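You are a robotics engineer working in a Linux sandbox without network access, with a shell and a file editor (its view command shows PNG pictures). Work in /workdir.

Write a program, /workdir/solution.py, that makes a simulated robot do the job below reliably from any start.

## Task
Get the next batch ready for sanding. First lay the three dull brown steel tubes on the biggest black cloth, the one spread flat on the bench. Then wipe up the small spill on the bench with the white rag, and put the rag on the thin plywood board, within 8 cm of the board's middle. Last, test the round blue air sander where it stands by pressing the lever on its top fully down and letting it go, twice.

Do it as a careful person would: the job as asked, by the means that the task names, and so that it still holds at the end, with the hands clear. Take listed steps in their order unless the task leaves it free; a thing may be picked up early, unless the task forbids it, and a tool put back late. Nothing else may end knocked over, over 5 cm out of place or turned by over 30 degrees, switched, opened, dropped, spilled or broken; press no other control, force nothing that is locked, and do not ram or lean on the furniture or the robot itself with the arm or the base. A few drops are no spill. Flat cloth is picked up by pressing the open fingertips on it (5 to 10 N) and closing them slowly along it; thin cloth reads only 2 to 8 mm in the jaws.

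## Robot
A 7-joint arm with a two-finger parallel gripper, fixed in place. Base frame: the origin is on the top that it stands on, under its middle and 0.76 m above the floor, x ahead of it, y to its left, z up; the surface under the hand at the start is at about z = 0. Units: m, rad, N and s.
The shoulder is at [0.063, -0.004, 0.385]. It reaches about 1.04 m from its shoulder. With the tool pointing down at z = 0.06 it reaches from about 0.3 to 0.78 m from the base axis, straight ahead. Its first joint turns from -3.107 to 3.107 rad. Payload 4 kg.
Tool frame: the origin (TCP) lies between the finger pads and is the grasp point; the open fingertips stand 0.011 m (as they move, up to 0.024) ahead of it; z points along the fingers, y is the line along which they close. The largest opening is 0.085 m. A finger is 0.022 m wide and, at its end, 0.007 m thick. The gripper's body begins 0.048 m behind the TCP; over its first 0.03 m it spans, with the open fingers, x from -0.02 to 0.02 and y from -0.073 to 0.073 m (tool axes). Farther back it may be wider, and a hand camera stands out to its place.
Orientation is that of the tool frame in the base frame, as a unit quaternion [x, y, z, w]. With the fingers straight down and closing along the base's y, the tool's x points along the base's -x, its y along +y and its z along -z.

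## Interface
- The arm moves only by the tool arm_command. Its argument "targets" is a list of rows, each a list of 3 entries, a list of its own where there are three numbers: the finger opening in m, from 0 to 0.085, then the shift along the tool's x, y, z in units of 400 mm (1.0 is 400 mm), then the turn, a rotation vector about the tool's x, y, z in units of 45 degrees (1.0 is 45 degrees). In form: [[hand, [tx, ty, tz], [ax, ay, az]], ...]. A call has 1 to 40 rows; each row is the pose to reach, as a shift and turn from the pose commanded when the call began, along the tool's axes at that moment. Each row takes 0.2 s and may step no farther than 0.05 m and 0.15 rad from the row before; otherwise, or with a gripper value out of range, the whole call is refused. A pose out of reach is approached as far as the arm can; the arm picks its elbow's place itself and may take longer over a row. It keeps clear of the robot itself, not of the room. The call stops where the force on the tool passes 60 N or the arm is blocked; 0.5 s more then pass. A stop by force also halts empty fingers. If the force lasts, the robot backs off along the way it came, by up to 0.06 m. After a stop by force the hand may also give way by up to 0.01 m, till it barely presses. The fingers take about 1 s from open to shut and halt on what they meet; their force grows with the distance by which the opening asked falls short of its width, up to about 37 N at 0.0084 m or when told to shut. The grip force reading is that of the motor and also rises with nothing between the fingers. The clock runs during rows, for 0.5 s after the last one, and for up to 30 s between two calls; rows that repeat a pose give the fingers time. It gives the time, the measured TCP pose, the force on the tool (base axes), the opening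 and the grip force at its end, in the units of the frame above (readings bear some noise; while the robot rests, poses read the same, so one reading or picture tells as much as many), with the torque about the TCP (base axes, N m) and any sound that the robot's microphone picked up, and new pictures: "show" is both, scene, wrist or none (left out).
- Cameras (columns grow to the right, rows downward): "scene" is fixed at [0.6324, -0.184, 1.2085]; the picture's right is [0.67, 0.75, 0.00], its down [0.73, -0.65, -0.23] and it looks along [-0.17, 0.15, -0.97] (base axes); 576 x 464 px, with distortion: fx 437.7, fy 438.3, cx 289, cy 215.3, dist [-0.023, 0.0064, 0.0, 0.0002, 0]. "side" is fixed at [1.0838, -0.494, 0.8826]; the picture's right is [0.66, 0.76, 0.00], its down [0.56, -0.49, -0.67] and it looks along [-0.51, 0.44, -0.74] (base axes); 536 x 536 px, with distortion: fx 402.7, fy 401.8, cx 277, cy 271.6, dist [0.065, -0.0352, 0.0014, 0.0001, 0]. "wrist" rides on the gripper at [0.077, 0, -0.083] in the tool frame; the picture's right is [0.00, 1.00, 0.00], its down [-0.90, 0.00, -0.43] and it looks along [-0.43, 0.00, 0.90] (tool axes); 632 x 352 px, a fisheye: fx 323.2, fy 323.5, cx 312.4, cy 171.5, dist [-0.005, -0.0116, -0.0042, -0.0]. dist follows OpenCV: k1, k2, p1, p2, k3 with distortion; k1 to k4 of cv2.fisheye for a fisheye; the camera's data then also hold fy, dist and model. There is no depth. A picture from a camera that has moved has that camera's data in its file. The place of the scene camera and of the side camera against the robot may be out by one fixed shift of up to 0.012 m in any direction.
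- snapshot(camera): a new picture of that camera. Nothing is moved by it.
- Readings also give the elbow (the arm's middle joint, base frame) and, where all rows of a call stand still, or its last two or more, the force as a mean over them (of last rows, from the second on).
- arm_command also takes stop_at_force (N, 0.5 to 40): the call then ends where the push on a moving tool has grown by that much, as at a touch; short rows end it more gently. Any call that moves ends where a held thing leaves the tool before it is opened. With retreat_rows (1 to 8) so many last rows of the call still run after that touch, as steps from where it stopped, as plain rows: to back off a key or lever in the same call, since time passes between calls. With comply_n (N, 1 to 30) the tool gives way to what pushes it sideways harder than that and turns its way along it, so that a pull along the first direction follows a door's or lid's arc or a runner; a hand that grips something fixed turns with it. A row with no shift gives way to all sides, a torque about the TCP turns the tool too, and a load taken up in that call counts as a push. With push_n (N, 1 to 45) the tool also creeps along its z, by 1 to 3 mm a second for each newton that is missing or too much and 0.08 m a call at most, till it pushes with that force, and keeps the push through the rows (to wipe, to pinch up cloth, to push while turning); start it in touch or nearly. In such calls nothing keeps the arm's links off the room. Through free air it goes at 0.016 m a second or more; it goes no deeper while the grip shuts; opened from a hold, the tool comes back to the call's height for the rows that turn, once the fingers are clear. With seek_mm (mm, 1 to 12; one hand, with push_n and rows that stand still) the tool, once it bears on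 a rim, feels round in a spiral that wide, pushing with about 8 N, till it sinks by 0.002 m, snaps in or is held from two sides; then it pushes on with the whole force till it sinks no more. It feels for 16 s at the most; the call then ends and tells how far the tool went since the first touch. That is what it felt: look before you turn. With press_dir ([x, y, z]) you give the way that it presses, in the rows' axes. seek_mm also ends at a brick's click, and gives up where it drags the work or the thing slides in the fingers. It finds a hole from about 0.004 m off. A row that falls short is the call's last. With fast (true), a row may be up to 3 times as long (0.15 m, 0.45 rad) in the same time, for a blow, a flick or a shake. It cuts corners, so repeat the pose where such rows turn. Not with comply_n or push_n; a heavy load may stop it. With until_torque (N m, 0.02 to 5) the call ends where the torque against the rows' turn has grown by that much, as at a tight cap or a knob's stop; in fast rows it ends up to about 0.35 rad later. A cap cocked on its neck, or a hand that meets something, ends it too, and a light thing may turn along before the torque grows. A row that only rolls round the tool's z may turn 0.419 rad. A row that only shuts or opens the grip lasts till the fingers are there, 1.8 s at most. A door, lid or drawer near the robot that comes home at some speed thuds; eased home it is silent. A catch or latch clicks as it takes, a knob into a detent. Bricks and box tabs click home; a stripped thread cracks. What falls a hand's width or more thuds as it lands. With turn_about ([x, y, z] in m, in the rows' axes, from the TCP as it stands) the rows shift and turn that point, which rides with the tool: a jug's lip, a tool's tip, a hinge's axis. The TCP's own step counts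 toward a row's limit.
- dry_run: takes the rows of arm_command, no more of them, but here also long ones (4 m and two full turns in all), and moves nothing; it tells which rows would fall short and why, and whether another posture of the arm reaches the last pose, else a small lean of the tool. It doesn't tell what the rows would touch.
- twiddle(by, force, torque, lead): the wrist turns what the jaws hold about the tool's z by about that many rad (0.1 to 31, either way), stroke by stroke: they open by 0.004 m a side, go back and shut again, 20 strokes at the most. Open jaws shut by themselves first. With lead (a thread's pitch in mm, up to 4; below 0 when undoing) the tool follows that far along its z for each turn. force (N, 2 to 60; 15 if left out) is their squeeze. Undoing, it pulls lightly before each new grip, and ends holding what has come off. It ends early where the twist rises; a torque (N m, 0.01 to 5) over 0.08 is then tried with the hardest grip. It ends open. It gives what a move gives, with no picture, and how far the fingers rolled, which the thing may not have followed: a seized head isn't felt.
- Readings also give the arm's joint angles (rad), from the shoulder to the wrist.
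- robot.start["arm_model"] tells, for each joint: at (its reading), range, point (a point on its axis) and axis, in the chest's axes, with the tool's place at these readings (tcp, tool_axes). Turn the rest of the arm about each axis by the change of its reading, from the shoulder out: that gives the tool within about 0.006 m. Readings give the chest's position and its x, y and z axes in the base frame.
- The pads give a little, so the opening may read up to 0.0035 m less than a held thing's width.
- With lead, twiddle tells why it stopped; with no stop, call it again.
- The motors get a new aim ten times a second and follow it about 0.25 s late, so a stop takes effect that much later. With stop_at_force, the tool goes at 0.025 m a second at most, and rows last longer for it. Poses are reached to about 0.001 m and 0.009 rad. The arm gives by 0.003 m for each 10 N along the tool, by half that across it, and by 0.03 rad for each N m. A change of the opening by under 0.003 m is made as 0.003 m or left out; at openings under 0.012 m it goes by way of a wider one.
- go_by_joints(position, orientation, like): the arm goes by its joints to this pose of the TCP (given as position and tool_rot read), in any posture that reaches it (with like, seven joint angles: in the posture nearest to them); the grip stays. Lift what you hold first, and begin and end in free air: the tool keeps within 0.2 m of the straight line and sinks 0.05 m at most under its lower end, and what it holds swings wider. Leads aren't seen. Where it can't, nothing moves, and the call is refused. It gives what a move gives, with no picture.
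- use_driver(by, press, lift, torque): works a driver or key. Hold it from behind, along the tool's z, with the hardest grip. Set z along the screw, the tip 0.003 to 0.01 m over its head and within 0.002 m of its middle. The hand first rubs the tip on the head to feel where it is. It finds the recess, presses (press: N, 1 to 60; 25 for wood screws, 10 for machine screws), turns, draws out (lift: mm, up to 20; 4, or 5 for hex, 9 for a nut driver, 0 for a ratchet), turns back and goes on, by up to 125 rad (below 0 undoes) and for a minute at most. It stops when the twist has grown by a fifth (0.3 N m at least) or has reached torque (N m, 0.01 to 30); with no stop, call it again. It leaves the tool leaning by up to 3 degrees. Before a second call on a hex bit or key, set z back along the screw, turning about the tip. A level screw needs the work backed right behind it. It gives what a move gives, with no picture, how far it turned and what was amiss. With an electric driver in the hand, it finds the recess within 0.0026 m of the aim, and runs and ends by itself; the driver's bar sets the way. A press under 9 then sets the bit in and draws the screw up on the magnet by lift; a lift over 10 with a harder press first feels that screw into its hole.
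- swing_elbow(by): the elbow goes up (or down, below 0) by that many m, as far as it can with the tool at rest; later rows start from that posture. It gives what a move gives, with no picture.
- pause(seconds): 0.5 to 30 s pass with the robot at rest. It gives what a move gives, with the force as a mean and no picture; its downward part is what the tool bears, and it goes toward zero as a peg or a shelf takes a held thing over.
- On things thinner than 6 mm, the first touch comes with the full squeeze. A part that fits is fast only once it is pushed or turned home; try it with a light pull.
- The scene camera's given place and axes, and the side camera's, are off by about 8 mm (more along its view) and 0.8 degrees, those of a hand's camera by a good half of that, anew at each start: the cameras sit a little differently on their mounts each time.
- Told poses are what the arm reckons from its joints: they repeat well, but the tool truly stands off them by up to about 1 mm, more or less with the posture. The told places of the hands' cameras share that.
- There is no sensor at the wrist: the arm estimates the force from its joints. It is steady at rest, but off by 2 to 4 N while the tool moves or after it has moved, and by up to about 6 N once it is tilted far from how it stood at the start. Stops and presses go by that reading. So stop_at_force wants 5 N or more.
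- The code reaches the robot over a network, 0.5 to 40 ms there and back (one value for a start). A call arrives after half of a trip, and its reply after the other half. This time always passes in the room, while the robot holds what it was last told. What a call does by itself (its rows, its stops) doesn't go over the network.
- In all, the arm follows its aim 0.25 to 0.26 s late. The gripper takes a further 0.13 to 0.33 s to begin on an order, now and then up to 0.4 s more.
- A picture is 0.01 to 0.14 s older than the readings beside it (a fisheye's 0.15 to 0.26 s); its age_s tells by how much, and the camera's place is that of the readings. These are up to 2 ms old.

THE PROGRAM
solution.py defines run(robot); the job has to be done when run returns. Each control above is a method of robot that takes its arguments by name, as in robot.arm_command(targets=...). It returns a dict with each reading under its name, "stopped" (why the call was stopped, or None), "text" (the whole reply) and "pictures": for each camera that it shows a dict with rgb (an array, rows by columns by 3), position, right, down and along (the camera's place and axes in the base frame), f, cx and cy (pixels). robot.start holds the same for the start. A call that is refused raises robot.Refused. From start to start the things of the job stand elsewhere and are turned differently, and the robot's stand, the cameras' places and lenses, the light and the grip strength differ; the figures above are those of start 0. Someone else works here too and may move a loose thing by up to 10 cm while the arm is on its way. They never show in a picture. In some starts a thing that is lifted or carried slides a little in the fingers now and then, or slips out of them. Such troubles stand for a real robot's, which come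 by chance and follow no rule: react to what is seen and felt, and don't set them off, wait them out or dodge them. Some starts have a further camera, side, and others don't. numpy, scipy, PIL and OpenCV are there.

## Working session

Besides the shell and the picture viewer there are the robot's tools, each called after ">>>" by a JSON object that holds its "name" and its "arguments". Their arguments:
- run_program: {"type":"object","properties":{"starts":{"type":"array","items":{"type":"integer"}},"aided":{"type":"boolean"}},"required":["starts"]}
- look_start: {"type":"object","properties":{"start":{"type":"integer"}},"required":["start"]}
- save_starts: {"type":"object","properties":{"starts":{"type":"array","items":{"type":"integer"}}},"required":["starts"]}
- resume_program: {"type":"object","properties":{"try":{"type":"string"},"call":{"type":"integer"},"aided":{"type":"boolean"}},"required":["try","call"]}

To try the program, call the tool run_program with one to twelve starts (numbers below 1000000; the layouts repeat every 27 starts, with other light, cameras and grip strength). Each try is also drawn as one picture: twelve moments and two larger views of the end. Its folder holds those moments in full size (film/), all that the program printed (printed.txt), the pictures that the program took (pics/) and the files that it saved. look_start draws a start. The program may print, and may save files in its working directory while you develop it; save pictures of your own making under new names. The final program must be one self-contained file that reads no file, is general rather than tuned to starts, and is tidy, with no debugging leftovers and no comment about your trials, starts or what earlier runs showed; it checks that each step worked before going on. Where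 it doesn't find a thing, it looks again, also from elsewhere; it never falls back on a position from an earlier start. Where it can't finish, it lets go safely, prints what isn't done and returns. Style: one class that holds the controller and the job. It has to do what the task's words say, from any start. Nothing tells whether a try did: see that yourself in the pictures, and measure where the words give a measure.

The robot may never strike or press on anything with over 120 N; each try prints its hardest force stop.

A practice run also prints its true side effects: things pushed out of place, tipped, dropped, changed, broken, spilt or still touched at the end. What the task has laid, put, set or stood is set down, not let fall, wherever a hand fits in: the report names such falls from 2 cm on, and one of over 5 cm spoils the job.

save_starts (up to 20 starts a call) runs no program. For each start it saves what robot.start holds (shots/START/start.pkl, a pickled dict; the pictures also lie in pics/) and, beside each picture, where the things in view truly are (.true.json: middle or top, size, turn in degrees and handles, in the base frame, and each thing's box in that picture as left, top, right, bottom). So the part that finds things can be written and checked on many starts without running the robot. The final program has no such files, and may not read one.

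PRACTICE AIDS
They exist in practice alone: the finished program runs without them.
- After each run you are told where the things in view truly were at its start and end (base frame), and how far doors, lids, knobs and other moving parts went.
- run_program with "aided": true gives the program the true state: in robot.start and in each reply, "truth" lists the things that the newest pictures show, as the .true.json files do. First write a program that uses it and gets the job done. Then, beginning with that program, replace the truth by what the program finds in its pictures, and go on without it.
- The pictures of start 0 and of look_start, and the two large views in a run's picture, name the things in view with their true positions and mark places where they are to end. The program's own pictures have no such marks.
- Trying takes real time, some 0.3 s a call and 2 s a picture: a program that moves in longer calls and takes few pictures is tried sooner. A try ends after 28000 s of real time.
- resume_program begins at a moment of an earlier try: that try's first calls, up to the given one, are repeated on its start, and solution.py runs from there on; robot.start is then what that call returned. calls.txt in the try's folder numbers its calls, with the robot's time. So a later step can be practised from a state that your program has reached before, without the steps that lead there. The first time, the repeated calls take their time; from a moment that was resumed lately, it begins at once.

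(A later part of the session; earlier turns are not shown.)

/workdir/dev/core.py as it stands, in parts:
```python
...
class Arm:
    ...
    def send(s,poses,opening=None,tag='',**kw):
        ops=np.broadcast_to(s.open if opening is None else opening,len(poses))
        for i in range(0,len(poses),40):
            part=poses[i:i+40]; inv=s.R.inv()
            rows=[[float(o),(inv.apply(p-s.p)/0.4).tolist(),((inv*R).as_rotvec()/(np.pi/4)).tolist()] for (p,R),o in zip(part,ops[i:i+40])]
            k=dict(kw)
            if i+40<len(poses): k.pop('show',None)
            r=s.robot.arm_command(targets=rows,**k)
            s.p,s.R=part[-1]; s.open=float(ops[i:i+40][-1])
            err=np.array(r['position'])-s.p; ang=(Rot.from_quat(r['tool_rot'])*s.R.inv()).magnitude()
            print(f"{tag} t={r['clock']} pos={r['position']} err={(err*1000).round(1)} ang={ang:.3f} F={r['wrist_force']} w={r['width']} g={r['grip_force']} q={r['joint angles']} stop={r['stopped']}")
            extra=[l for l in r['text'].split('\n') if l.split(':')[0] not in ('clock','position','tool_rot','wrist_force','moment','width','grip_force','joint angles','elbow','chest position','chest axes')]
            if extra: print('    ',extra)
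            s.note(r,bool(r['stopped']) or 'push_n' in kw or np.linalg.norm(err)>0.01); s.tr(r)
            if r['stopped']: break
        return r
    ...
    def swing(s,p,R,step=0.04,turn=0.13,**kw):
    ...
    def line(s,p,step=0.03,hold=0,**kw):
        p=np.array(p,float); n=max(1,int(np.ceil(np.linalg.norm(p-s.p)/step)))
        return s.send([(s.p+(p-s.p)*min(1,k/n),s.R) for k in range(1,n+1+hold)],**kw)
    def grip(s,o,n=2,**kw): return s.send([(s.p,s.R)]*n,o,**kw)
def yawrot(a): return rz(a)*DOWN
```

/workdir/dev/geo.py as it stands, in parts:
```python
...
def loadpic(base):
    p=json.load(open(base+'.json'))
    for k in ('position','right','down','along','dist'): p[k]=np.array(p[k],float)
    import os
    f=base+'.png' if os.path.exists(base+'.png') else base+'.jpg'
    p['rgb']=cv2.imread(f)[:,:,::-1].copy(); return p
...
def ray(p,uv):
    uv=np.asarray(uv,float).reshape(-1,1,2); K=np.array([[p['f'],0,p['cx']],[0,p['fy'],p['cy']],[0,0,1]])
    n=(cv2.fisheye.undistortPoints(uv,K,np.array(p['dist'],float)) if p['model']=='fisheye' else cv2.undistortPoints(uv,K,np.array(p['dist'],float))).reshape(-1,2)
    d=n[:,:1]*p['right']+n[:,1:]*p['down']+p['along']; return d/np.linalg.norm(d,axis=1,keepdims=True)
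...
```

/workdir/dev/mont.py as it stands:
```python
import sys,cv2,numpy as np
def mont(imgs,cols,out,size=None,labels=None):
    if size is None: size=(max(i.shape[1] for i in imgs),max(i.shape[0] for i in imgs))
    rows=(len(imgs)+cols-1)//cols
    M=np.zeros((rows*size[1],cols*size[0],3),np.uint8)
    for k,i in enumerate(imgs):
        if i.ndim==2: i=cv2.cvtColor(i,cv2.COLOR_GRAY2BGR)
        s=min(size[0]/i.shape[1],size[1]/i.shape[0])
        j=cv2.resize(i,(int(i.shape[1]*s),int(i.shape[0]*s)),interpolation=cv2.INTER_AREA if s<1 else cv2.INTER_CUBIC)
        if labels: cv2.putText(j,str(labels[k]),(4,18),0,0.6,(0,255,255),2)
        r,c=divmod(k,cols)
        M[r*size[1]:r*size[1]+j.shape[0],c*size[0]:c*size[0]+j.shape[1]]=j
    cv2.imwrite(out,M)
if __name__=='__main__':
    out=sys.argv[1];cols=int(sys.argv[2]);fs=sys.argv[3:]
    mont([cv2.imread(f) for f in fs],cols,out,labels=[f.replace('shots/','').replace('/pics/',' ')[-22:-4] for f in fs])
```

View /workdir/runs/003_start0/film.png

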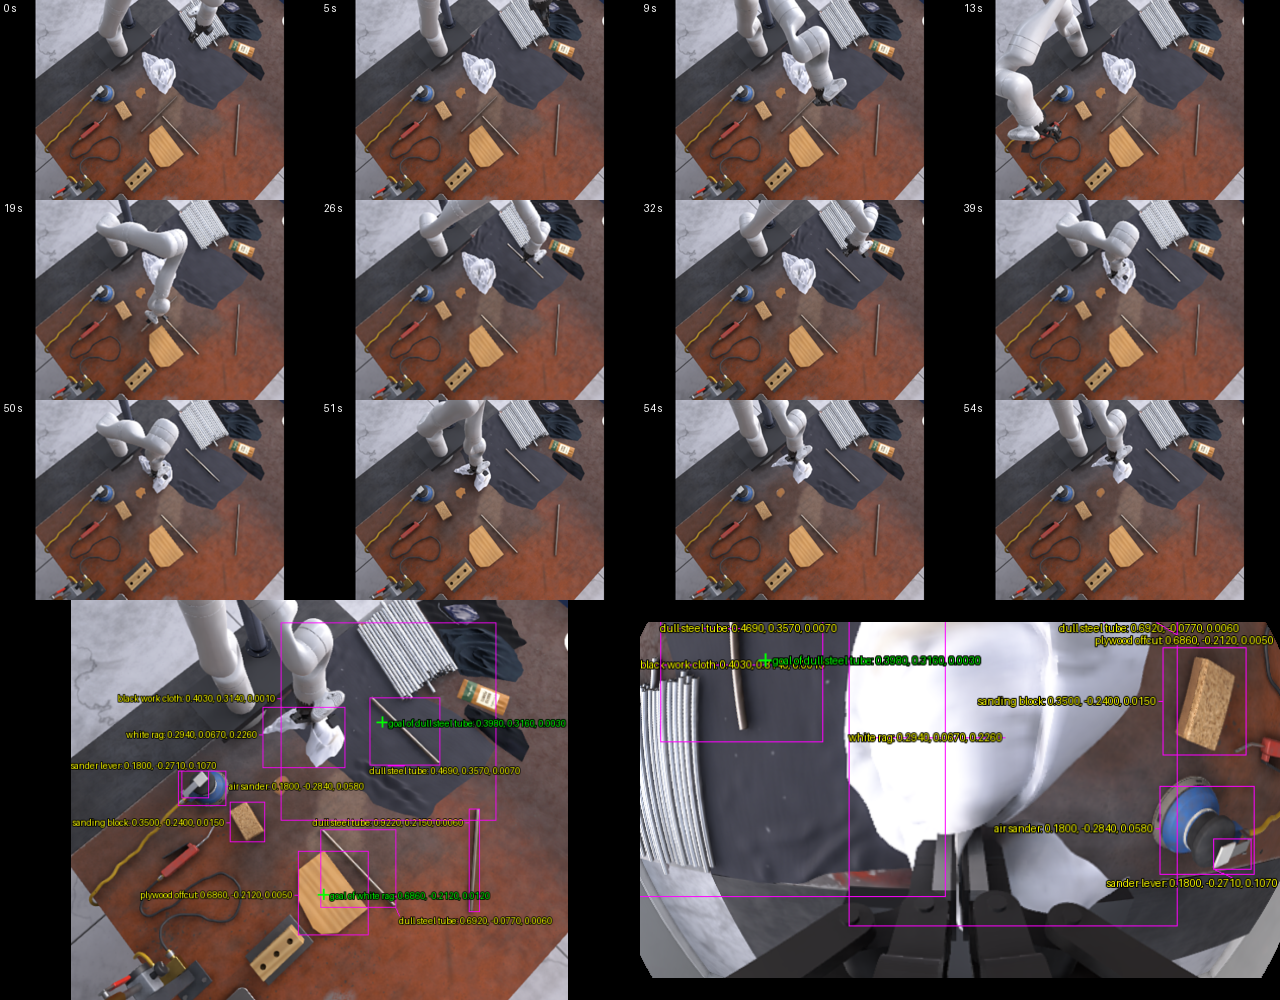

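```bash
cd /workdir; python3 dev/mont.py view/a.jpg 3 runs/003_start0/pics/{002,004,006,007,009,013,020,024,026}_wrist.png; python3 - <<'E'
import cv2
a=cv2.imread('/workdir/runs/003_start0/pics/028_side.png')[60:330,120:400]
cv2.imwrite('/workdir/view/b.jpg',cv2.resize(a,None,fx=2.2,fy=2.2,interpolation=cv2.INTER_CUBIC))
E
grep "stopped in" runs/003_start0/printed.txt | head -1 | cut -c150-; head -12 runs/003_start0/calls.txt | cut -c1-150
```

```text
 -0.506] stop=stopped in row 6: the force on the tool changed by as much as was asked; the commanded pose now lies on the row's line, as far along as the tool got
1 4.3 s arm_command
2 5.3 s arm_command
3 8.2 s arm_command
4 9.1 s arm_command
5 11.8 s arm_command
6 12.8 s arm_command
7 15.8 s arm_command
8 17.6 s arm_command
9 19.4 s arm_command
10 20.1 s arm_command
11 21.8 s arm_command
12 23.4 s arm_command
```

View /workdir/view/a.jpg

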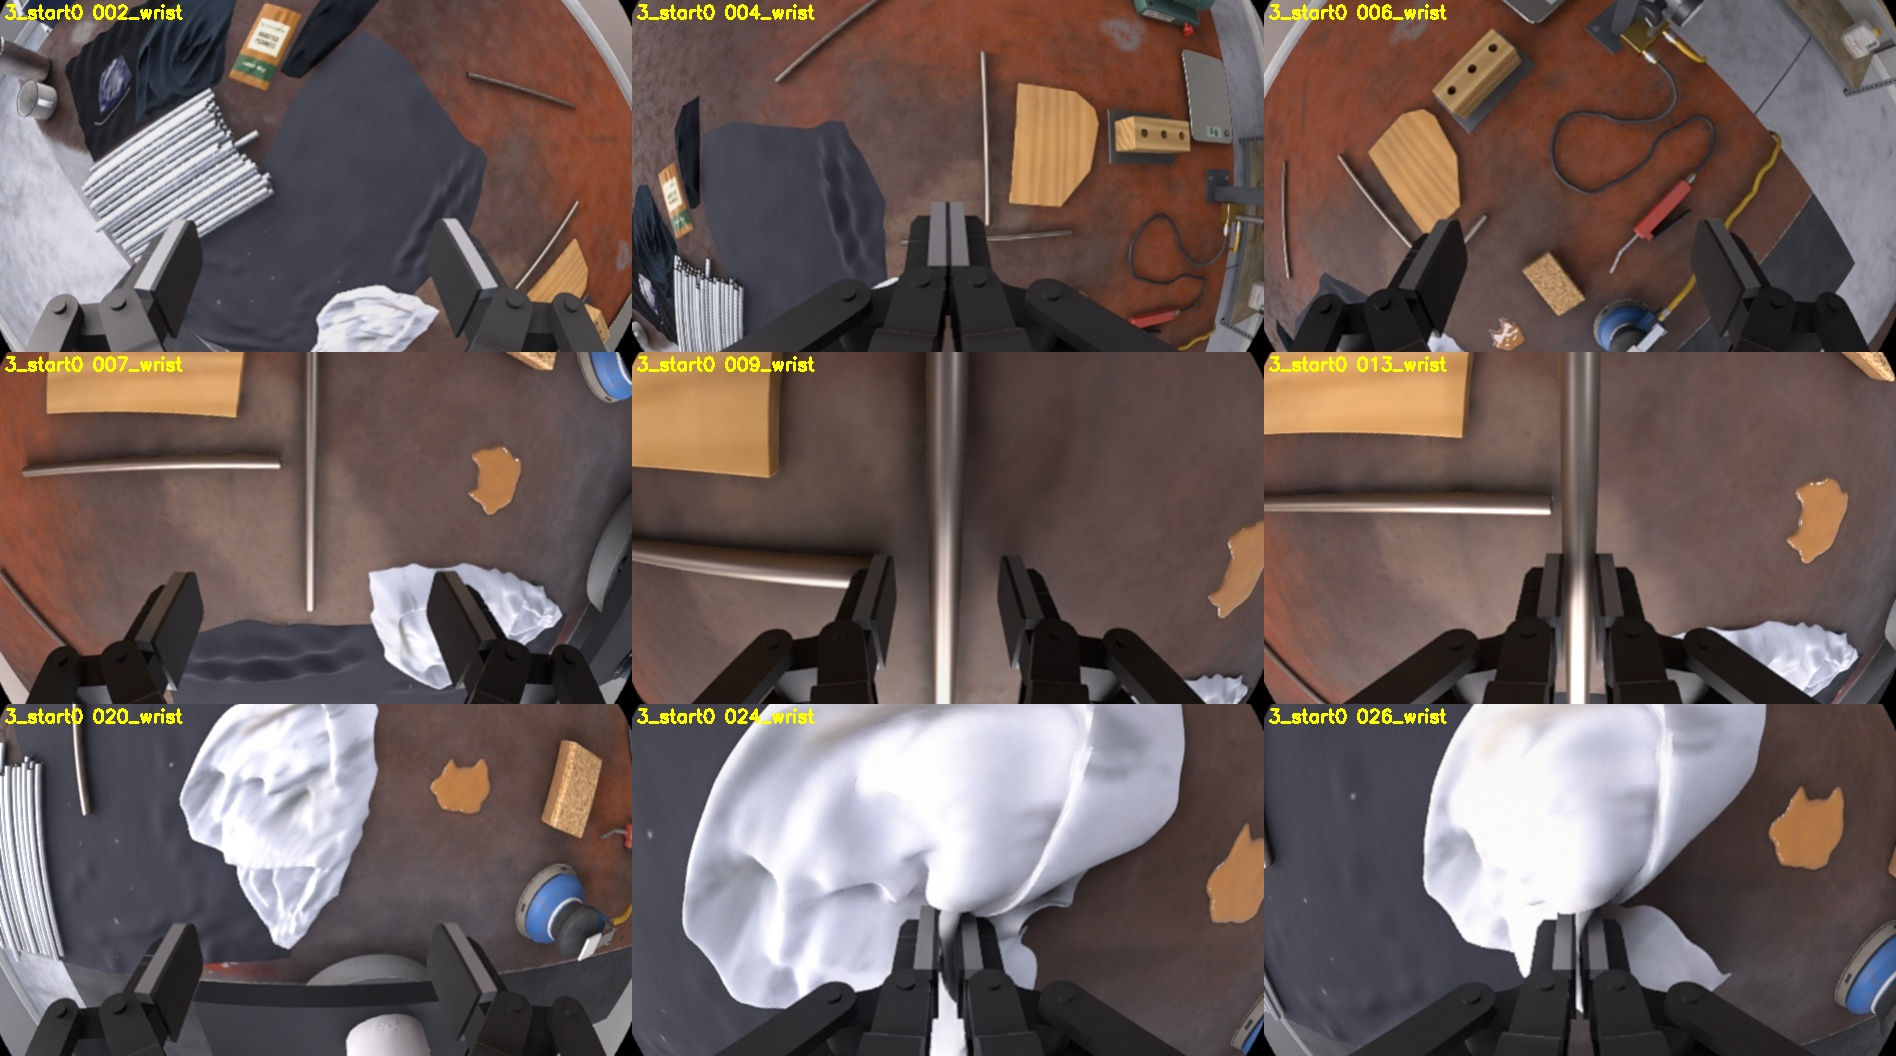

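View /workdir/view/b.jpg

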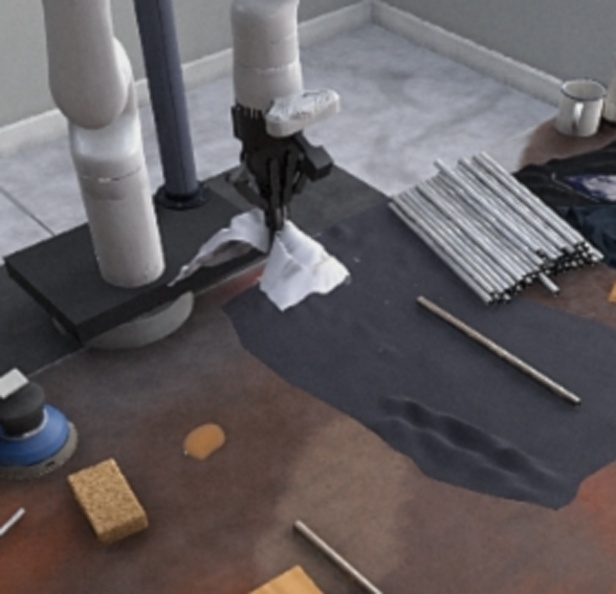

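```bash
cd /workdir; tail -5 runs/003_start0/calls.txt; python3 - <<'E'
import sys; sys.path.insert(0,'dev')
from geo import *
p=loadpic('runs/003_start0/pics/020_wrist')
for uv in [(461,83),(431,83),(490,83),(461,56),(461,109)]:
    d=ray(p,uv)[0];print(p['position']-d*p['position'][2]/d[2])
E
sed -i "s/'chest position','chest axes')\]/'chest position','chest axes') and not l.startswith('joints allow')]/; s/stop={r\['stopped'\]}/stop={str(r['stopped'])[:60]}/" dev/core.py
cat > dev/e2.py <<'E'
def run(robot):
    a=Arm(robot); a.open=0
    R=yawrot(0); s=np.array([0.31,-0.085,0])
    a.swing(s+[0.09,0,0.2],R,tag='over')
    a.line(s+[0.09,0,0.05],tag='down',show='both')
    a.line(s+[0.09,0,0.01],step=0.005,stop_at_force=6,tag='touch',show='both')
    z=a.p[2]
    a.line(s+[-0.05,0,z],step=0.012,push_n=6,tag='wipe',show='both')
    a.line([s[0]+0.09,s[1],a.p[2]],step=0.012,push_n=6,tag='wipe',show='both')
    a.line(s+[0.09,0,0.2],tag='lift')
    b=np.array([0.686,-0.212,0])
    a.swing(b+[0,0,0.2],R,tag='over board',show='both')
    a.line(b+[0,0,0.06],tag='down')
    a.line(b+[0,0,0.02],step=0.005,stop_at_force=6,tag='touch')
    a.grip(0.05,tag='open')
    a.line(b+[0,0,0.25],tag='lift',show='both')
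    L=np.array([0.18,-0.25,0]); R=yawrot(-np.pi/2)
    a.swing(L+[0,0,0.25],R,opening=0.085,tag='over lever',show='both')
    a.line(L+[0,0,0.16],opening=0.0,tag='down',hold=4,show='wrist')
    a.line(L+[0,0,0.11],step=0.004,stop_at_force=6,tag='touch')
    for k in range(9):
        a.line(a.p-[0,0,0.003],hold=2,tag='press')
        if a.r['wrist_force'][2]>35: break
    a.grip(0,show='both')
    a.line(L+[0,0,0.16],step=0.01,tag='up',show='wrist')
E
cat dev/core.py dev/e2.py > solution.py
```

```text
20 39.0 s arm_command
21 49.5 s arm_command
22 51.2 s arm_command
23 53.7 s arm_command
24 53.7 s snapshot
[ 0.33712303 -0.07831544  0.        ]
[ 0.33430048 -0.04190849  0.        ]
[ 0.34072722 -0.11669278  0.        ]
[ 0.36729553 -0.07514865  0.        ]
[ 0.30730294 -0.08230705  0.        ]
```

```bash
cd /workdir; sed -i 's/s=np.array(\[0.31,-0.085,0\])/s=np.array([0.335,-0.079,0])/' dev/e2.py; cat dev/core.py dev/e2.py > solution.py
```

```text
(no output)
```

>>> {"name": "resume_program", "arguments": {"try": "003_start0", "call": 23}}

```text
start 0: the program ran to its end; ended at 93 s after 21 calls; force stops 0; side effects: none; picture: runs/004_start0/film.png
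truly, at the start (base frame, m): dull steel tube middle [0.922, 0.215, 0.006], turned 129.0 degrees; black work cloth middle [0.404, 0.318, 0.001], its own corners [[0.051, 0.54, 0.001], [0.105, 0.115, 0.001], [0.733, 0.19, 0.001], [0.725, 0.548, 0.001]], 100% lying open; dull steel tube middle [0.518, -0.081, 0.006], turned -87.0 degrees; dull steel tube middle [0.704, -0.077, 0.006], turned 1.0 degrees; white rag middle [0.278, 0.115, 0.011], its own corners [[0.121, 0.116, 0.002], [0.2, 0.057, 0.001], [0.452, 0.034, 0.001], [0.335, 0.219, 0.001]], 90% lying open; plywood offcut middle [0.686, -0.212, 0.005], turned 85.0 degrees; sander lever middle [0.18, -0.271, 0.107], turned to -11.0 degrees (shut -11.0, open 1.0); sanded steel tube middle [0.229, 0.487, 0.018], turned -13.0 degrees; sanded steel tube middle [0.24, 0.498, 0.018], turned -13.0 degrees; sanded steel tube middle [0.234, 0.479, 0.007], turned -13.0 degrees; sanded steel tube middle [0.245, 0.531, 0.028], turned -13.0 degrees; sanded steel tube middle [0.248, 0.503, 0.007], turned -13.0 degrees; sanded steel tube middle [0.238, 0.512, 0.018], turned -13.0 degrees; sanded steel tube middle [0.24, 0.525, 0.017], turned -13.0 degrees; sanded steel tube middle [0.24, 0.538, 0.017], turned -13.0 degrees; sanded steel tube middle [0.233, 0.554, 0.017], turned -14.0 degrees
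truly, at the end (base frame, m): dull steel tube middle [0.922, 0.215, 0.006], turned 129.0 degrees; black work cloth middle [0.403, 0.314, 0.001], its own corners [[0.052, 0.536, 0.001], [0.106, 0.112, 0.001], [0.731, 0.188, 0.001], [0.722, 0.546, 0.001]], 100% lying open; dull steel tube middle [0.469, 0.357, 0.007], turned 0.0 degrees; dull steel tube middle [0.692, -0.077, 0.006], turned 1.0 degrees; white rag middle [0.651, -0.204, 0.019], its own corners [[0.517, -0.278, 0.001], [0.614, -0.286, 0.02], [0.83, -0.221, 0.0], [0.66, -0.094, 0.004]], 81% lying open; plywood offcut middle [0.686, -0.212, 0.005], turned 85.0 degrees; sander lever middle [0.179, -0.273, 0.107], turned to -11.0 degrees (shut -11.0, open 1.0); air sander middle [0.179, -0.285, 0.058], turned -93.0 degrees; sander pad middle [0.18, -0.262, 0.008], turned to 3.1 degrees (shut 0.0, open 360.0); used P240 sanding disc middle [0.18, -0.262, 0.0], turned -90.0 degrees; sanding block middle [0.35, -0.24, 0.015], turned -10.0 degrees; blow gun trigger middle [0.27, -0.466, 0.011], turned to -0.0 degrees (shut 0.0, open 15.0); blow gun middle [0.3, -0.446, 0.011], turned -90.0 degrees; black air hose middle [0.428, -0.534, 0.011]
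truly, parts that move: sander lever turns from -11 (shut) to 1 (open) degrees: -11 at the start, -11 to 1 on the way, -11 at the end; red air valve turns from 90 (shut) to 0 (open) degrees: 0 at the start, 0 to 0 on the way, 0 at the end; pressure knob turns from 0 (shut) to 270 (open) degrees: 210 at the start, 210 to 210 on the way, 210 at the end; sander pad turns from 0 (shut) to 360 (open) degrees: -0 at the start, -0 to 3.1 on the way, 3.1 at the end; blow gun trigger turns from 0 (shut) to 15 (open) degrees: -0 at the start, -0 to -0 on the way, -0 at the end
q=[-0.148, 1.278, 0.489, 0.92, -0.546, 1.049, 0.599] stop=None
     ['mean force: [0.67, 0.81, 1.93]']
lift t=76.5 pos=[0.6839, -0.2119, 0.2493] err=[-2.1  0.1 -0.7] ang=0.005 F=[-0.3, 0.6, 1.1] w=0.05 g=0.1 q=[-0.145, 1.004, 0.546, 0.806, -0.461, 1.417, 0.538] stop=None
over lever t=80.5 pos=[0.1781, -0.2472, 0.2484] err=[-1.9  2.8 -1.6] ang=0.009 F=[0.3, 0.2, 1.9] w=0.0848 g=0.0 q=[-0.159, 0.295, 1.199, 2.304, -0.407, 0.764, 0.066] stop=None
down t=82.4 pos=[0.1783, -0.2475, 0.158] err=[-1.7  2.5 -2. ] ang=0.004 F=[-0.5, 1.6, 1.7] w=0.0 g=20.9 q=[-0.536, 0.525, 0.792, 2.414, -0.85, 0.494, 0.469] stop=None
     ['mean force: [-0.19, 1.01, 1.04]']
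touch t=85.1 pos=[0.1784, -0.2467, 0.1261] err=[-1.6  3.3 16.1] ang=0.005 F=[0.6, 0.2, 4.8] w=0.0 g=26.9 q=[-0.672, 0.606, 0.623, 2.433, -1.066, 0.393, 0.663] stop=stopped in row 11: the force on the tool changed by as much 
     ['heard: click', "stopped in row 11: the force on the tool changed by as much as was asked; the commanded pose now lies on the row's line, as far along as the tool got"]
press t=86.2 pos=[0.1787, -0.247, 0.1233] err=[ 0.3 -0.3  0.2] ang=0.000 F=[1.6, 1.0, 7.4] w=0.0 g=26.8 q=[-0.686, 0.613, 0.606, 2.435, -1.087, 0.382, 0.682] stop=None
     ['mean force: [1.24, 1.52, 7.4]']
press t=87.7 pos=[0.1786, -0.2472, 0.1219] err=[ 0.2 -0.5  1.8] ang=0.010 F=[-0.7, 1.6, 11.3] w=0.0 g=26.9 q=[-0.696, 0.613, 0.585, 2.442, -1.115, 0.363, 0.705] stop=None
     ['mean force: [-0.44, 2.4, 11.14]', 'heard: thud']
press t=88.8 pos=[0.1786, -0.2472, 0.1217] err=[ 0.2 -0.5  4.6] ang=0.012 F=[-1.2, 2.1, 20.9] w=0.0 g=27.2 q=[-0.703, 0.611, 0.578, 2.443, -1.126, 0.358, 0.714] stop=None
     ['mean force: [-1.17, 2.13, 21.1]']
press t=89.9 pos=[0.1786, -0.2473, 0.1216] err=[ 0.2 -0.6  7.5] ang=0.016 F=[-1.5, 3.0, 31.8] w=0.0 g=26.5 q=[-0.71, 0.609, 0.571, 2.445, -1.134, 0.351, 0.724] stop=None
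     ['mean force: [-1.55, 3.05, 31.91]']
press t=91.0 pos=[0.1786, -0.2474, 0.1215] err=[ 0.2 -0.7 10.4] ang=0.017 F=[-1.2, 3.8, 42.7] w=0.0 g=26.8 q=[-0.717, 0.607, 0.562, 2.449, -1.145, 0.346, 0.735] stop=None
     ['mean force: [-1.3, 3.85, 41.83]']
 t=92.0 pos=[0.1786, -0.2475, 0.1215] err=[ 0.  -0.1  0. ] ang=0.000 F=[-1.2, 3.7, 42.6] w=0.0 g=27.0 q=[-0.717, 0.607, 0.562, 2.449, -1.145, 0.346, 0.735] stop=None
     ['mean force: [-1.19, 3.78, 42.58]']
up t=93.3 pos=[0.18, -0.2508, 0.1482] err=[  0.   -0.8 -11.8] ang=0.011 F=[0.5, 0.5, 1.2] w=0.0 g=20.8 q=[-0.583, 0.553, 0.74, 2.412, -0.911, 0.468, 0.524] stop=None
```

```bash
cd /workdir; grep -v "mean force" runs/004_start0/printed.txt | cut -c1-130 | head -16; ls runs/004_start0/pics | grep png | tr '\n' ' '; python3 dev/mont.py view/a.jpg 3 $(ls runs/004_start0/pics/*wrist.png | tail -9)
```

```text
over t=55.5 pos=[0.4252, -0.0796, 0.1993] err=[ 0.2 -0.6 -0.7] ang=0.008 F=[0.0, -0.1, 1.3] w=0.002 g=36.7 q=[0.236, 0.513, 0.621,
down t=57.2 pos=[0.4245, -0.0788, 0.0491] err=[-0.5  0.2 -0.9] ang=0.006 F=[0.1, 1.1, 0.9] w=0.002 g=37.0 q=[-0.03, 0.846, 0.258, 
touch t=59.0 pos=[0.4251, -0.0789, 0.0275] err=[ 0.1  0.1 17.5] ang=0.006 F=[0.2, -0.8, 3.0] w=0.002 g=36.8 q=[-0.073, 0.901, 0.19
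     ["stopped in row 7: the force on the tool changed by as much as was asked; the commanded pose now lies on the row's line, as 
wipe t=62.0 pos=[0.2852, -0.0793, 0.0266] err=[ 0.2 -0.3 -0.9] ang=0.003 F=[1.4, 1.9, 7.1] w=0.002 g=36.5 q=[-0.545, 0.967, -0.267
wipe t=65.0 pos=[0.4231, -0.079, 0.0264] err=[-1.9  0.  -0.2] ang=0.004 F=[-2.4, -0.1, 8.1] w=0.002 g=37.4 q=[-0.091, 0.902, 0.173
lift t=66.8 pos=[0.4248, -0.0788, 0.1984] err=[-0.2  0.2 -1.6] ang=0.002 F=[-0.2, 1.9, -0.6] w=0.002 g=36.5 q=[0.218, 0.508, 0.595
over board t=69.1 pos=[0.6858, -0.2122, 0.1996] err=[-0.2 -0.2 -0.4] ang=0.004 F=[0.1, 0.6, 1.9] w=0.002 g=36.9 q=[-0.14, 1.054, 0
down t=70.7 pos=[0.6871, -0.2124, 0.06] err=[ 1.1 -0.4  0. ] ang=0.006 F=[0.3, 0.3, 2.3] w=0.002 g=36.6 q=[-0.141, 1.237, 0.504, 0
touch t=72.7 pos=[0.6882, -0.2123, 0.0361] err=[ 2.2 -0.3 16.1] ang=0.004 F=[0.3, 1.2, 3.5] w=0.002 g=36.7 q=[-0.148, 1.279, 0.49,
     ["stopped in row 7: the force on the tool changed by as much as was asked; the commanded pose now lies on the row's line, as 
open t=74.4 pos=[0.6868, -0.2121, 0.0349] err=[-1.4  0.2 -1.2] ang=0.002 F=[0.7, 0.8, 1.7] w=0.05 g=0.1 q=[-0.148, 1.278, 0.489, 0
lift t=76.5 pos=[0.6839, -0.2119, 0.2493] err=[-2.1  0.1 -0.7] ang=0.005 F=[-0.3, 0.6, 1.1] w=0.05 g=0.1 q=[-0.145, 1.004, 0.546, 
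over lever t=80.5 pos=[0.1781, -0.2472, 0.2484] err=[-1.9  2.8 -1.6] ang=0.009 F=[0.3, 0.2, 1.9] w=0.0848 g=0.0 q=[-0.159, 0.295, 
down t=82.4 pos=[0.1783, -0.2475, 0.158] err=[-1.7  2.5 -2. ] ang=0.004 F=[-0.5, 1.6, 1.7] w=0.0 g=20.9 q=[-0.536, 0.525, 0.792, 2
touch t=85.1 pos=[0.1784, -0.2467, 0.1261] err=[-1.6  3.3 16.1] ang=0.005 F=[0.6, 0.2, 4.8] w=0.0 g=26.9 q=[-0.672, 0.606, 0.623, 
031_scene.png 031_wrist.png 033_scene.png 033_wrist.png 034_scene.png 034_wrist.png 035_scene.png 035_wrist.png 036_scene.png 036_wrist.png 038_scene.png 038_wrist.png 043_scene.png 043_wrist.png 044_scene.png 044_wrist.png 045_wrist.png 053_scene.png 053_wrist.png 054_wrist.png 
```

View /workdir/runs/004_start0/film.png

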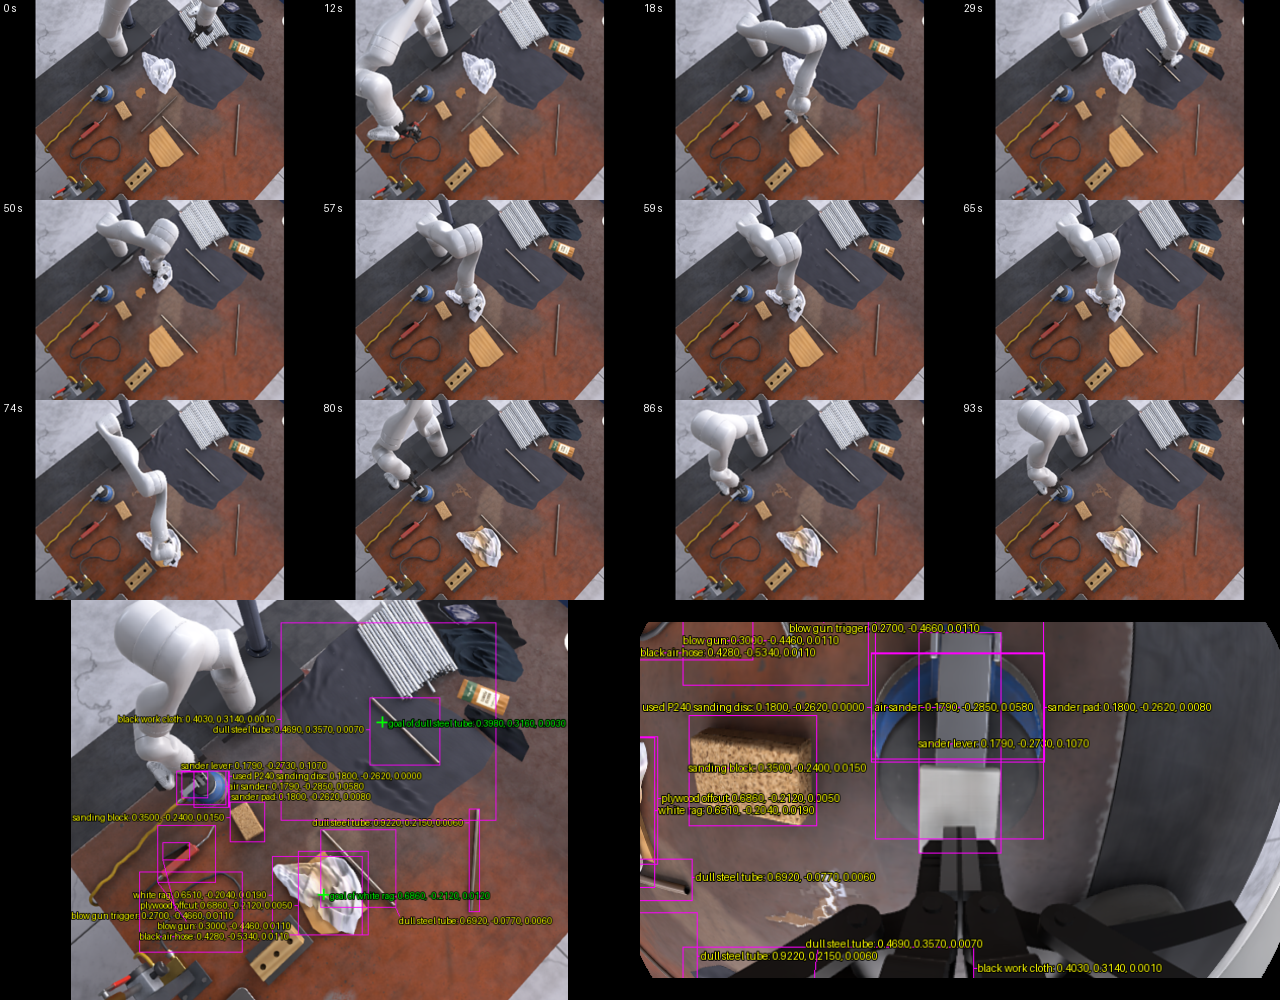

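View /workdir/view/a.jpg

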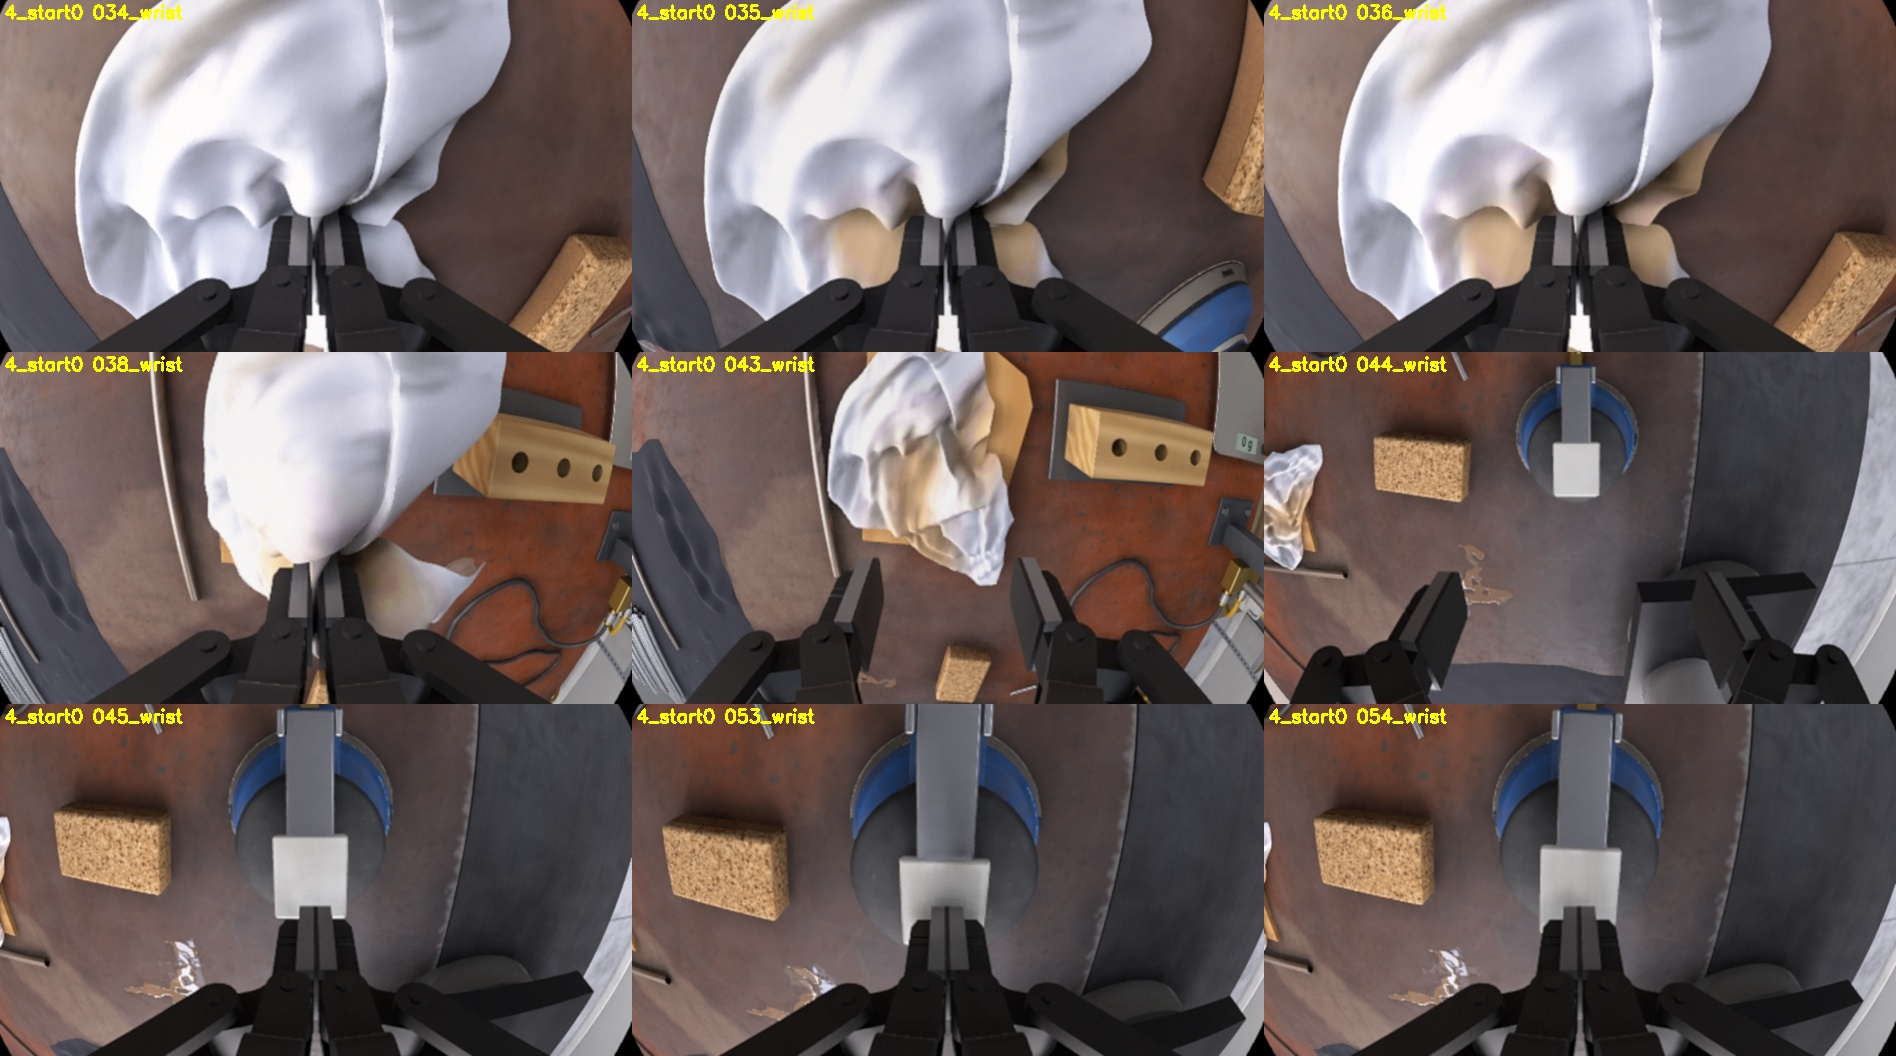

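```bash
cd /workdir; sed -i "s/ or np.linalg.norm(err)>0.01)/)/" dev/core.py
cat > dev/e3.py <<'E'
def path(a,pts,step,**kw):
    P=[];p=a.p.copy()
    for q in pts:
        q=np.array([q[0],q[1],a.p[2]]);n=max(1,int(np.ceil(np.linalg.norm(q-p)/step)))
        P+=[(p+(q-p)*k/n,a.R) for k in range(1,n+1)];p=q
    return a.send(P,**kw)
def run(robot):
    a=Arm(robot); a.open=0
    R=yawrot(0); s=np.array([0.335,-0.079,0])
    def look():
        a.line([a.p[0],a.p[1],0.16],tag='lift',step=0.04)
        a.line(s+[0.0,0.19,0.16],tag='look',step=0.04,show='wrist',hold=1)
    def down(o):
        a.line(s+[o[0],o[1],0.16],tag='over',step=0.04)
        a.line(s+[o[0],o[1],0.032],tag='down',step=0.03)
    look()
    down([0.07,0])
    path(a,[s[:2]+o for o in [(-0.06,0),(-0.06,0.025),(0.06,0.025),(0.06,-0.025),(-0.06,-0.025)]],0.014,push_n=8,tag='wipe')
    look()
    down([-0.04,0.06])
    path(a,[s[:2]+o for o in [(-0.04,-0.04),(0,-0.04),(0,0.06),(0.04,0.06),(0.04,-0.04)]],0.014,push_n=8,tag='wipe')
    look()
    down([0.0,0.0])
    t=np.linspace(0,1,40)
    path(a,s[:2]+np.c_[np.cos(t*14),np.sin(t*14)]*(0.02+0.035*t)[:,None],0.03,push_n=8,tag='wipe')
    look()
E
cat dev/core.py dev/e3.py > solution.py
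```

```text
(no output)
```

>>> {"name": "resume_program", "arguments": {"try": "003_start0", "call": 23}}

```text
start 0: the program ran to its end; ended at 93 s after 17 calls; force stops 0; side effects: white rag is still touched; picture: runs/005_start0/film.png
truly, at the start (base frame, m): dull steel tube middle [0.922, 0.215, 0.006], turned 129.0 degrees; black work cloth middle [0.404, 0.318, 0.001], its own corners [[0.051, 0.54, 0.001], [0.105, 0.115, 0.001], [0.733, 0.19, 0.001], [0.725, 0.548, 0.001]], 100% lying open; dull steel tube middle [0.518, -0.081, 0.006], turned -87.0 degrees; dull steel tube middle [0.704, -0.077, 0.006], turned 1.0 degrees; white rag middle [0.278, 0.115, 0.011], its own corners [[0.121, 0.116, 0.002], [0.2, 0.057, 0.001], [0.452, 0.034, 0.001], [0.335, 0.219, 0.001]], 90% lying open; plywood offcut middle [0.686, -0.212, 0.005], turned 85.0 degrees; sander lever middle [0.18, -0.271, 0.107], turned to -11.0 degrees (shut -11.0, open 1.0); sanded steel tube middle [0.229, 0.487, 0.018], turned -13.0 degrees; sanded steel tube middle [0.24, 0.498, 0.018], turned -13.0 degrees; sanded steel tube middle [0.234, 0.479, 0.007], turned -13.0 degrees; sanded steel tube middle [0.245, 0.531, 0.028], turned -13.0 degrees; sanded steel tube middle [0.248, 0.503, 0.007], turned -13.0 degrees; sanded steel tube middle [0.238, 0.512, 0.018], turned -13.0 degrees; sanded steel tube middle [0.24, 0.525, 0.017], turned -13.0 degrees; sanded steel tube middle [0.24, 0.538, 0.017], turned -13.0 degrees; sanded steel tube middle [0.233, 0.554, 0.017], turned -14.0 degrees
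truly, at the end (base frame, m): dull steel tube middle [0.922, 0.215, 0.006], turned 129.0 degrees; black work cloth middle [0.403, 0.314, 0.001], its own corners [[0.052, 0.536, 0.001], [0.106, 0.112, 0.001], [0.731, 0.188, 0.001], [0.722, 0.546, 0.001]], 100% lying open; dull steel tube middle [0.469, 0.357, 0.007], turned 0.0 degrees; dull steel tube middle [0.692, -0.077, 0.006], turned 1.0 degrees; white rag middle [0.323, 0.095, 0.103], its own corners [[0.285, 0.004, 0.031], [0.331, 0.033, 0.114], [0.439, 0.031, 0.111], [0.335, 0.168, 0.042]], 53% lying open; plywood offcut middle [0.686, -0.212, 0.005], turned 85.0 degrees; sander lever middle [0.18, -0.271, 0.107], turned to -11.0 degrees (shut -11.0, open 1.0); sanding block middle [0.35, -0.24, 0.015], turned -10.0 degrees; sanded steel tube middle [0.234, 0.474, 0.007], turned -14.0 degrees; sanded steel tube middle [0.229, 0.483, 0.018], turned -14.0 degrees; sanded steel tube middle [0.24, 0.487, 0.007], turned -14.0 degrees; sanded steel tube middle [0.24, 0.494, 0.018], turned -14.0 degrees; air sander middle [0.18, -0.284, 0.058], turned -90.0 degrees; sanded steel tube middle [0.249, 0.499, 0.007], turned -14.0 degrees; sander pad middle [0.18, -0.26, 0.008], turned to -0.0 degrees (shut 0.0, open 360.0); used P240 sanding disc middle [0.18, -0.26, 0.0], turned -90.0 degrees
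truly, parts that move: sander lever turns from -11 (shut) to 1 (open) degrees: -11 at the start, -11 to -11 on the way, -11 at the end; sander pad turns from 0 (shut) to 360 (open) degrees: -0 at the start, -0 to -0 on the way, -0 at the end; blow gun trigger turns from 0 (shut) to 15 (open) degrees: -0 at the start, -0 to -0 on the way, -0 at the end
[-0.6 -0.1 -1.1] ang=0.007 F=[-0.1, -0.2, 1.8] w=0.002 g=36.8 q=[-0.157, 0.878, 0.098, 2.171, -0.658, 0.122, 0.874] stop=None
wipe t=61.6 pos=[0.2814, -0.0793, 0.0269] err=[ 6.4 24.7 -5.1] ang=0.006 F=[3.3, -0.2, 8.3] w=0.002 g=37.1 q=[-0.517, 0.963, -0.222, 2.536, -0.497, -0.389, 0.853] stop=None
     ['out of reach, approached as far as the arm can: row 10 (row 10: joint 4 at its end (1 is at the shoulder); short by 0.007 m and 0.0 rad)']
lift t=64.1 pos=[0.2809, -0.0793, 0.1586] err=[-0.5  0.  -1.4] ang=0.006 F=[0.5, 0.2, 1.4] w=0.002 g=36.8 q=[-1.225, 1.018, -1.461, 2.485, -1.855, -1.073, 1.988] stop=None
look t=65.8 pos=[0.334, 0.1111, 0.1584] err=[-1.   0.1 -1.6] ang=0.006 F=[0.3, 0.2, 0.8] w=0.002 g=36.5 q=[-0.456, 0.99, -1.349, 2.304, -1.904, -1.038, 1.454] stop=None
over t=67.2 pos=[0.2935, -0.0191, 0.158] err=[-1.5 -0.1 -2. ] ang=0.007 F=[1.1, 0.2, 0.4] w=0.002 g=36.8 q=[-0.962, 0.984, -1.431, 2.491, -1.855, -1.03, 1.737] stop=None
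down t=68.7 pos=[0.2949, -0.0187, 0.0299] err=[-0.1  0.3 -2.1] ang=0.006 F=[1.3, 0.1, 0.9] w=0.002 g=36.9 q=[-0.819, 1.419, -1.103, 2.519, -1.267, -1.176, 1.421] stop=None
wipe t=75.2 pos=[0.3749, -0.1184, 0.0266] err=[-0.1  0.6 -5.4] ang=0.010 F=[0.2, 3.0, 8.4] w=0.002 g=37.1 q=[-0.988, 1.19, -0.904, 2.201, -1.518, -0.812, 2.044] stop=None
lift t=76.5 pos=[0.3746, -0.1177, 0.1575] err=[-0.3  0.7 -2.5] ang=0.004 F=[-0.3, -0.3, 1.1] w=0.002 g=37.0 q=[-1.131, 0.916, -1.201, 2.18, -1.998, -0.944, 2.363] stop=None
look t=78.4 pos=[0.3349, 0.1118, 0.1562] err=[-0.1  0.8 -3.8] ang=0.004 F=[-0.1, 0.3, 0.7] w=0.002 g=36.6 q=[-0.393, 0.833, -1.157, 2.304, -1.988, -0.831, 1.559] stop=None
over t=80.0 pos=[0.3349, -0.0788, 0.1573] err=[-0.1  0.2 -2.7] ang=0.003 F=[0.8, -0.2, 0.2] w=0.002 g=36.2 q=[-1.087, 0.855, -1.21, 2.334, -1.962, -0.862, 2.18] stop=None
down t=81.5 pos=[0.335, -0.0791, 0.0289] err=[ 0.  -0.1 -3.1] ang=0.006 F=[0.5, 0.4, 1.7] w=0.002 g=36.2 q=[-0.906, 1.182, -0.881, 2.361, -1.36, -0.815, 1.747] stop=None
wipe t=90.0 pos=[0.3434, -0.0249, 0.0263] err=[ 0.9 -0.4 -5.7] ang=0.007 F=[3.3, -0.4, 9.3] w=0.002 g=37.2 q=[-0.559, 1.049, -0.634, 2.375, -1.262, -0.567, 1.426] stop=None
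lift t=91.4 pos=[0.3424, -0.0249, 0.1582] err=[-1.   0.  -1.8] ang=0.005 F=[0.3, 1.3, 0.8] w=0.002 g=37.1 q=[-0.838, 0.742, -1.068, 2.342, -2.044, -0.723, 2.08] stop=None
look t=93.1 pos=[0.3346, 0.1117, 0.1579] err=[-0.4  0.7 -2.1] ang=0.005 F=[0.3, 0.5, 1.2] w=0.002 g=36.6 q=[-0.339, 0.735, -1.031, 2.306, -2.075, -0.714, 1.655] stop=None
```

```bash
cd /workdir; grep "wipe" runs/005_start0/printed.txt | cut -c1-130; python3 dev/mont.py view/a.jpg 2 $(ls runs/005_start0/pics/*wrist.png | tail -4)
```

```text
wipe t=61.6 pos=[0.2814, -0.0793, 0.0269] err=[ 6.4 24.7 -5.1] ang=0.006 F=[3.3, -0.2, 8.3] w=0.002 g=37.1 q=[-0.517, 0.963, -0.22
wipe t=75.2 pos=[0.3749, -0.1184, 0.0266] err=[-0.1  0.6 -5.4] ang=0.010 F=[0.2, 3.0, 8.4] w=0.002 g=37.1 q=[-0.988, 1.19, -0.904,
wipe t=90.0 pos=[0.3434, -0.0249, 0.0263] err=[ 0.9 -0.4 -5.7] ang=0.007 F=[3.3, -0.4, 9.3] w=0.002 g=37.2 q=[-0.559, 1.049, -0.63
```

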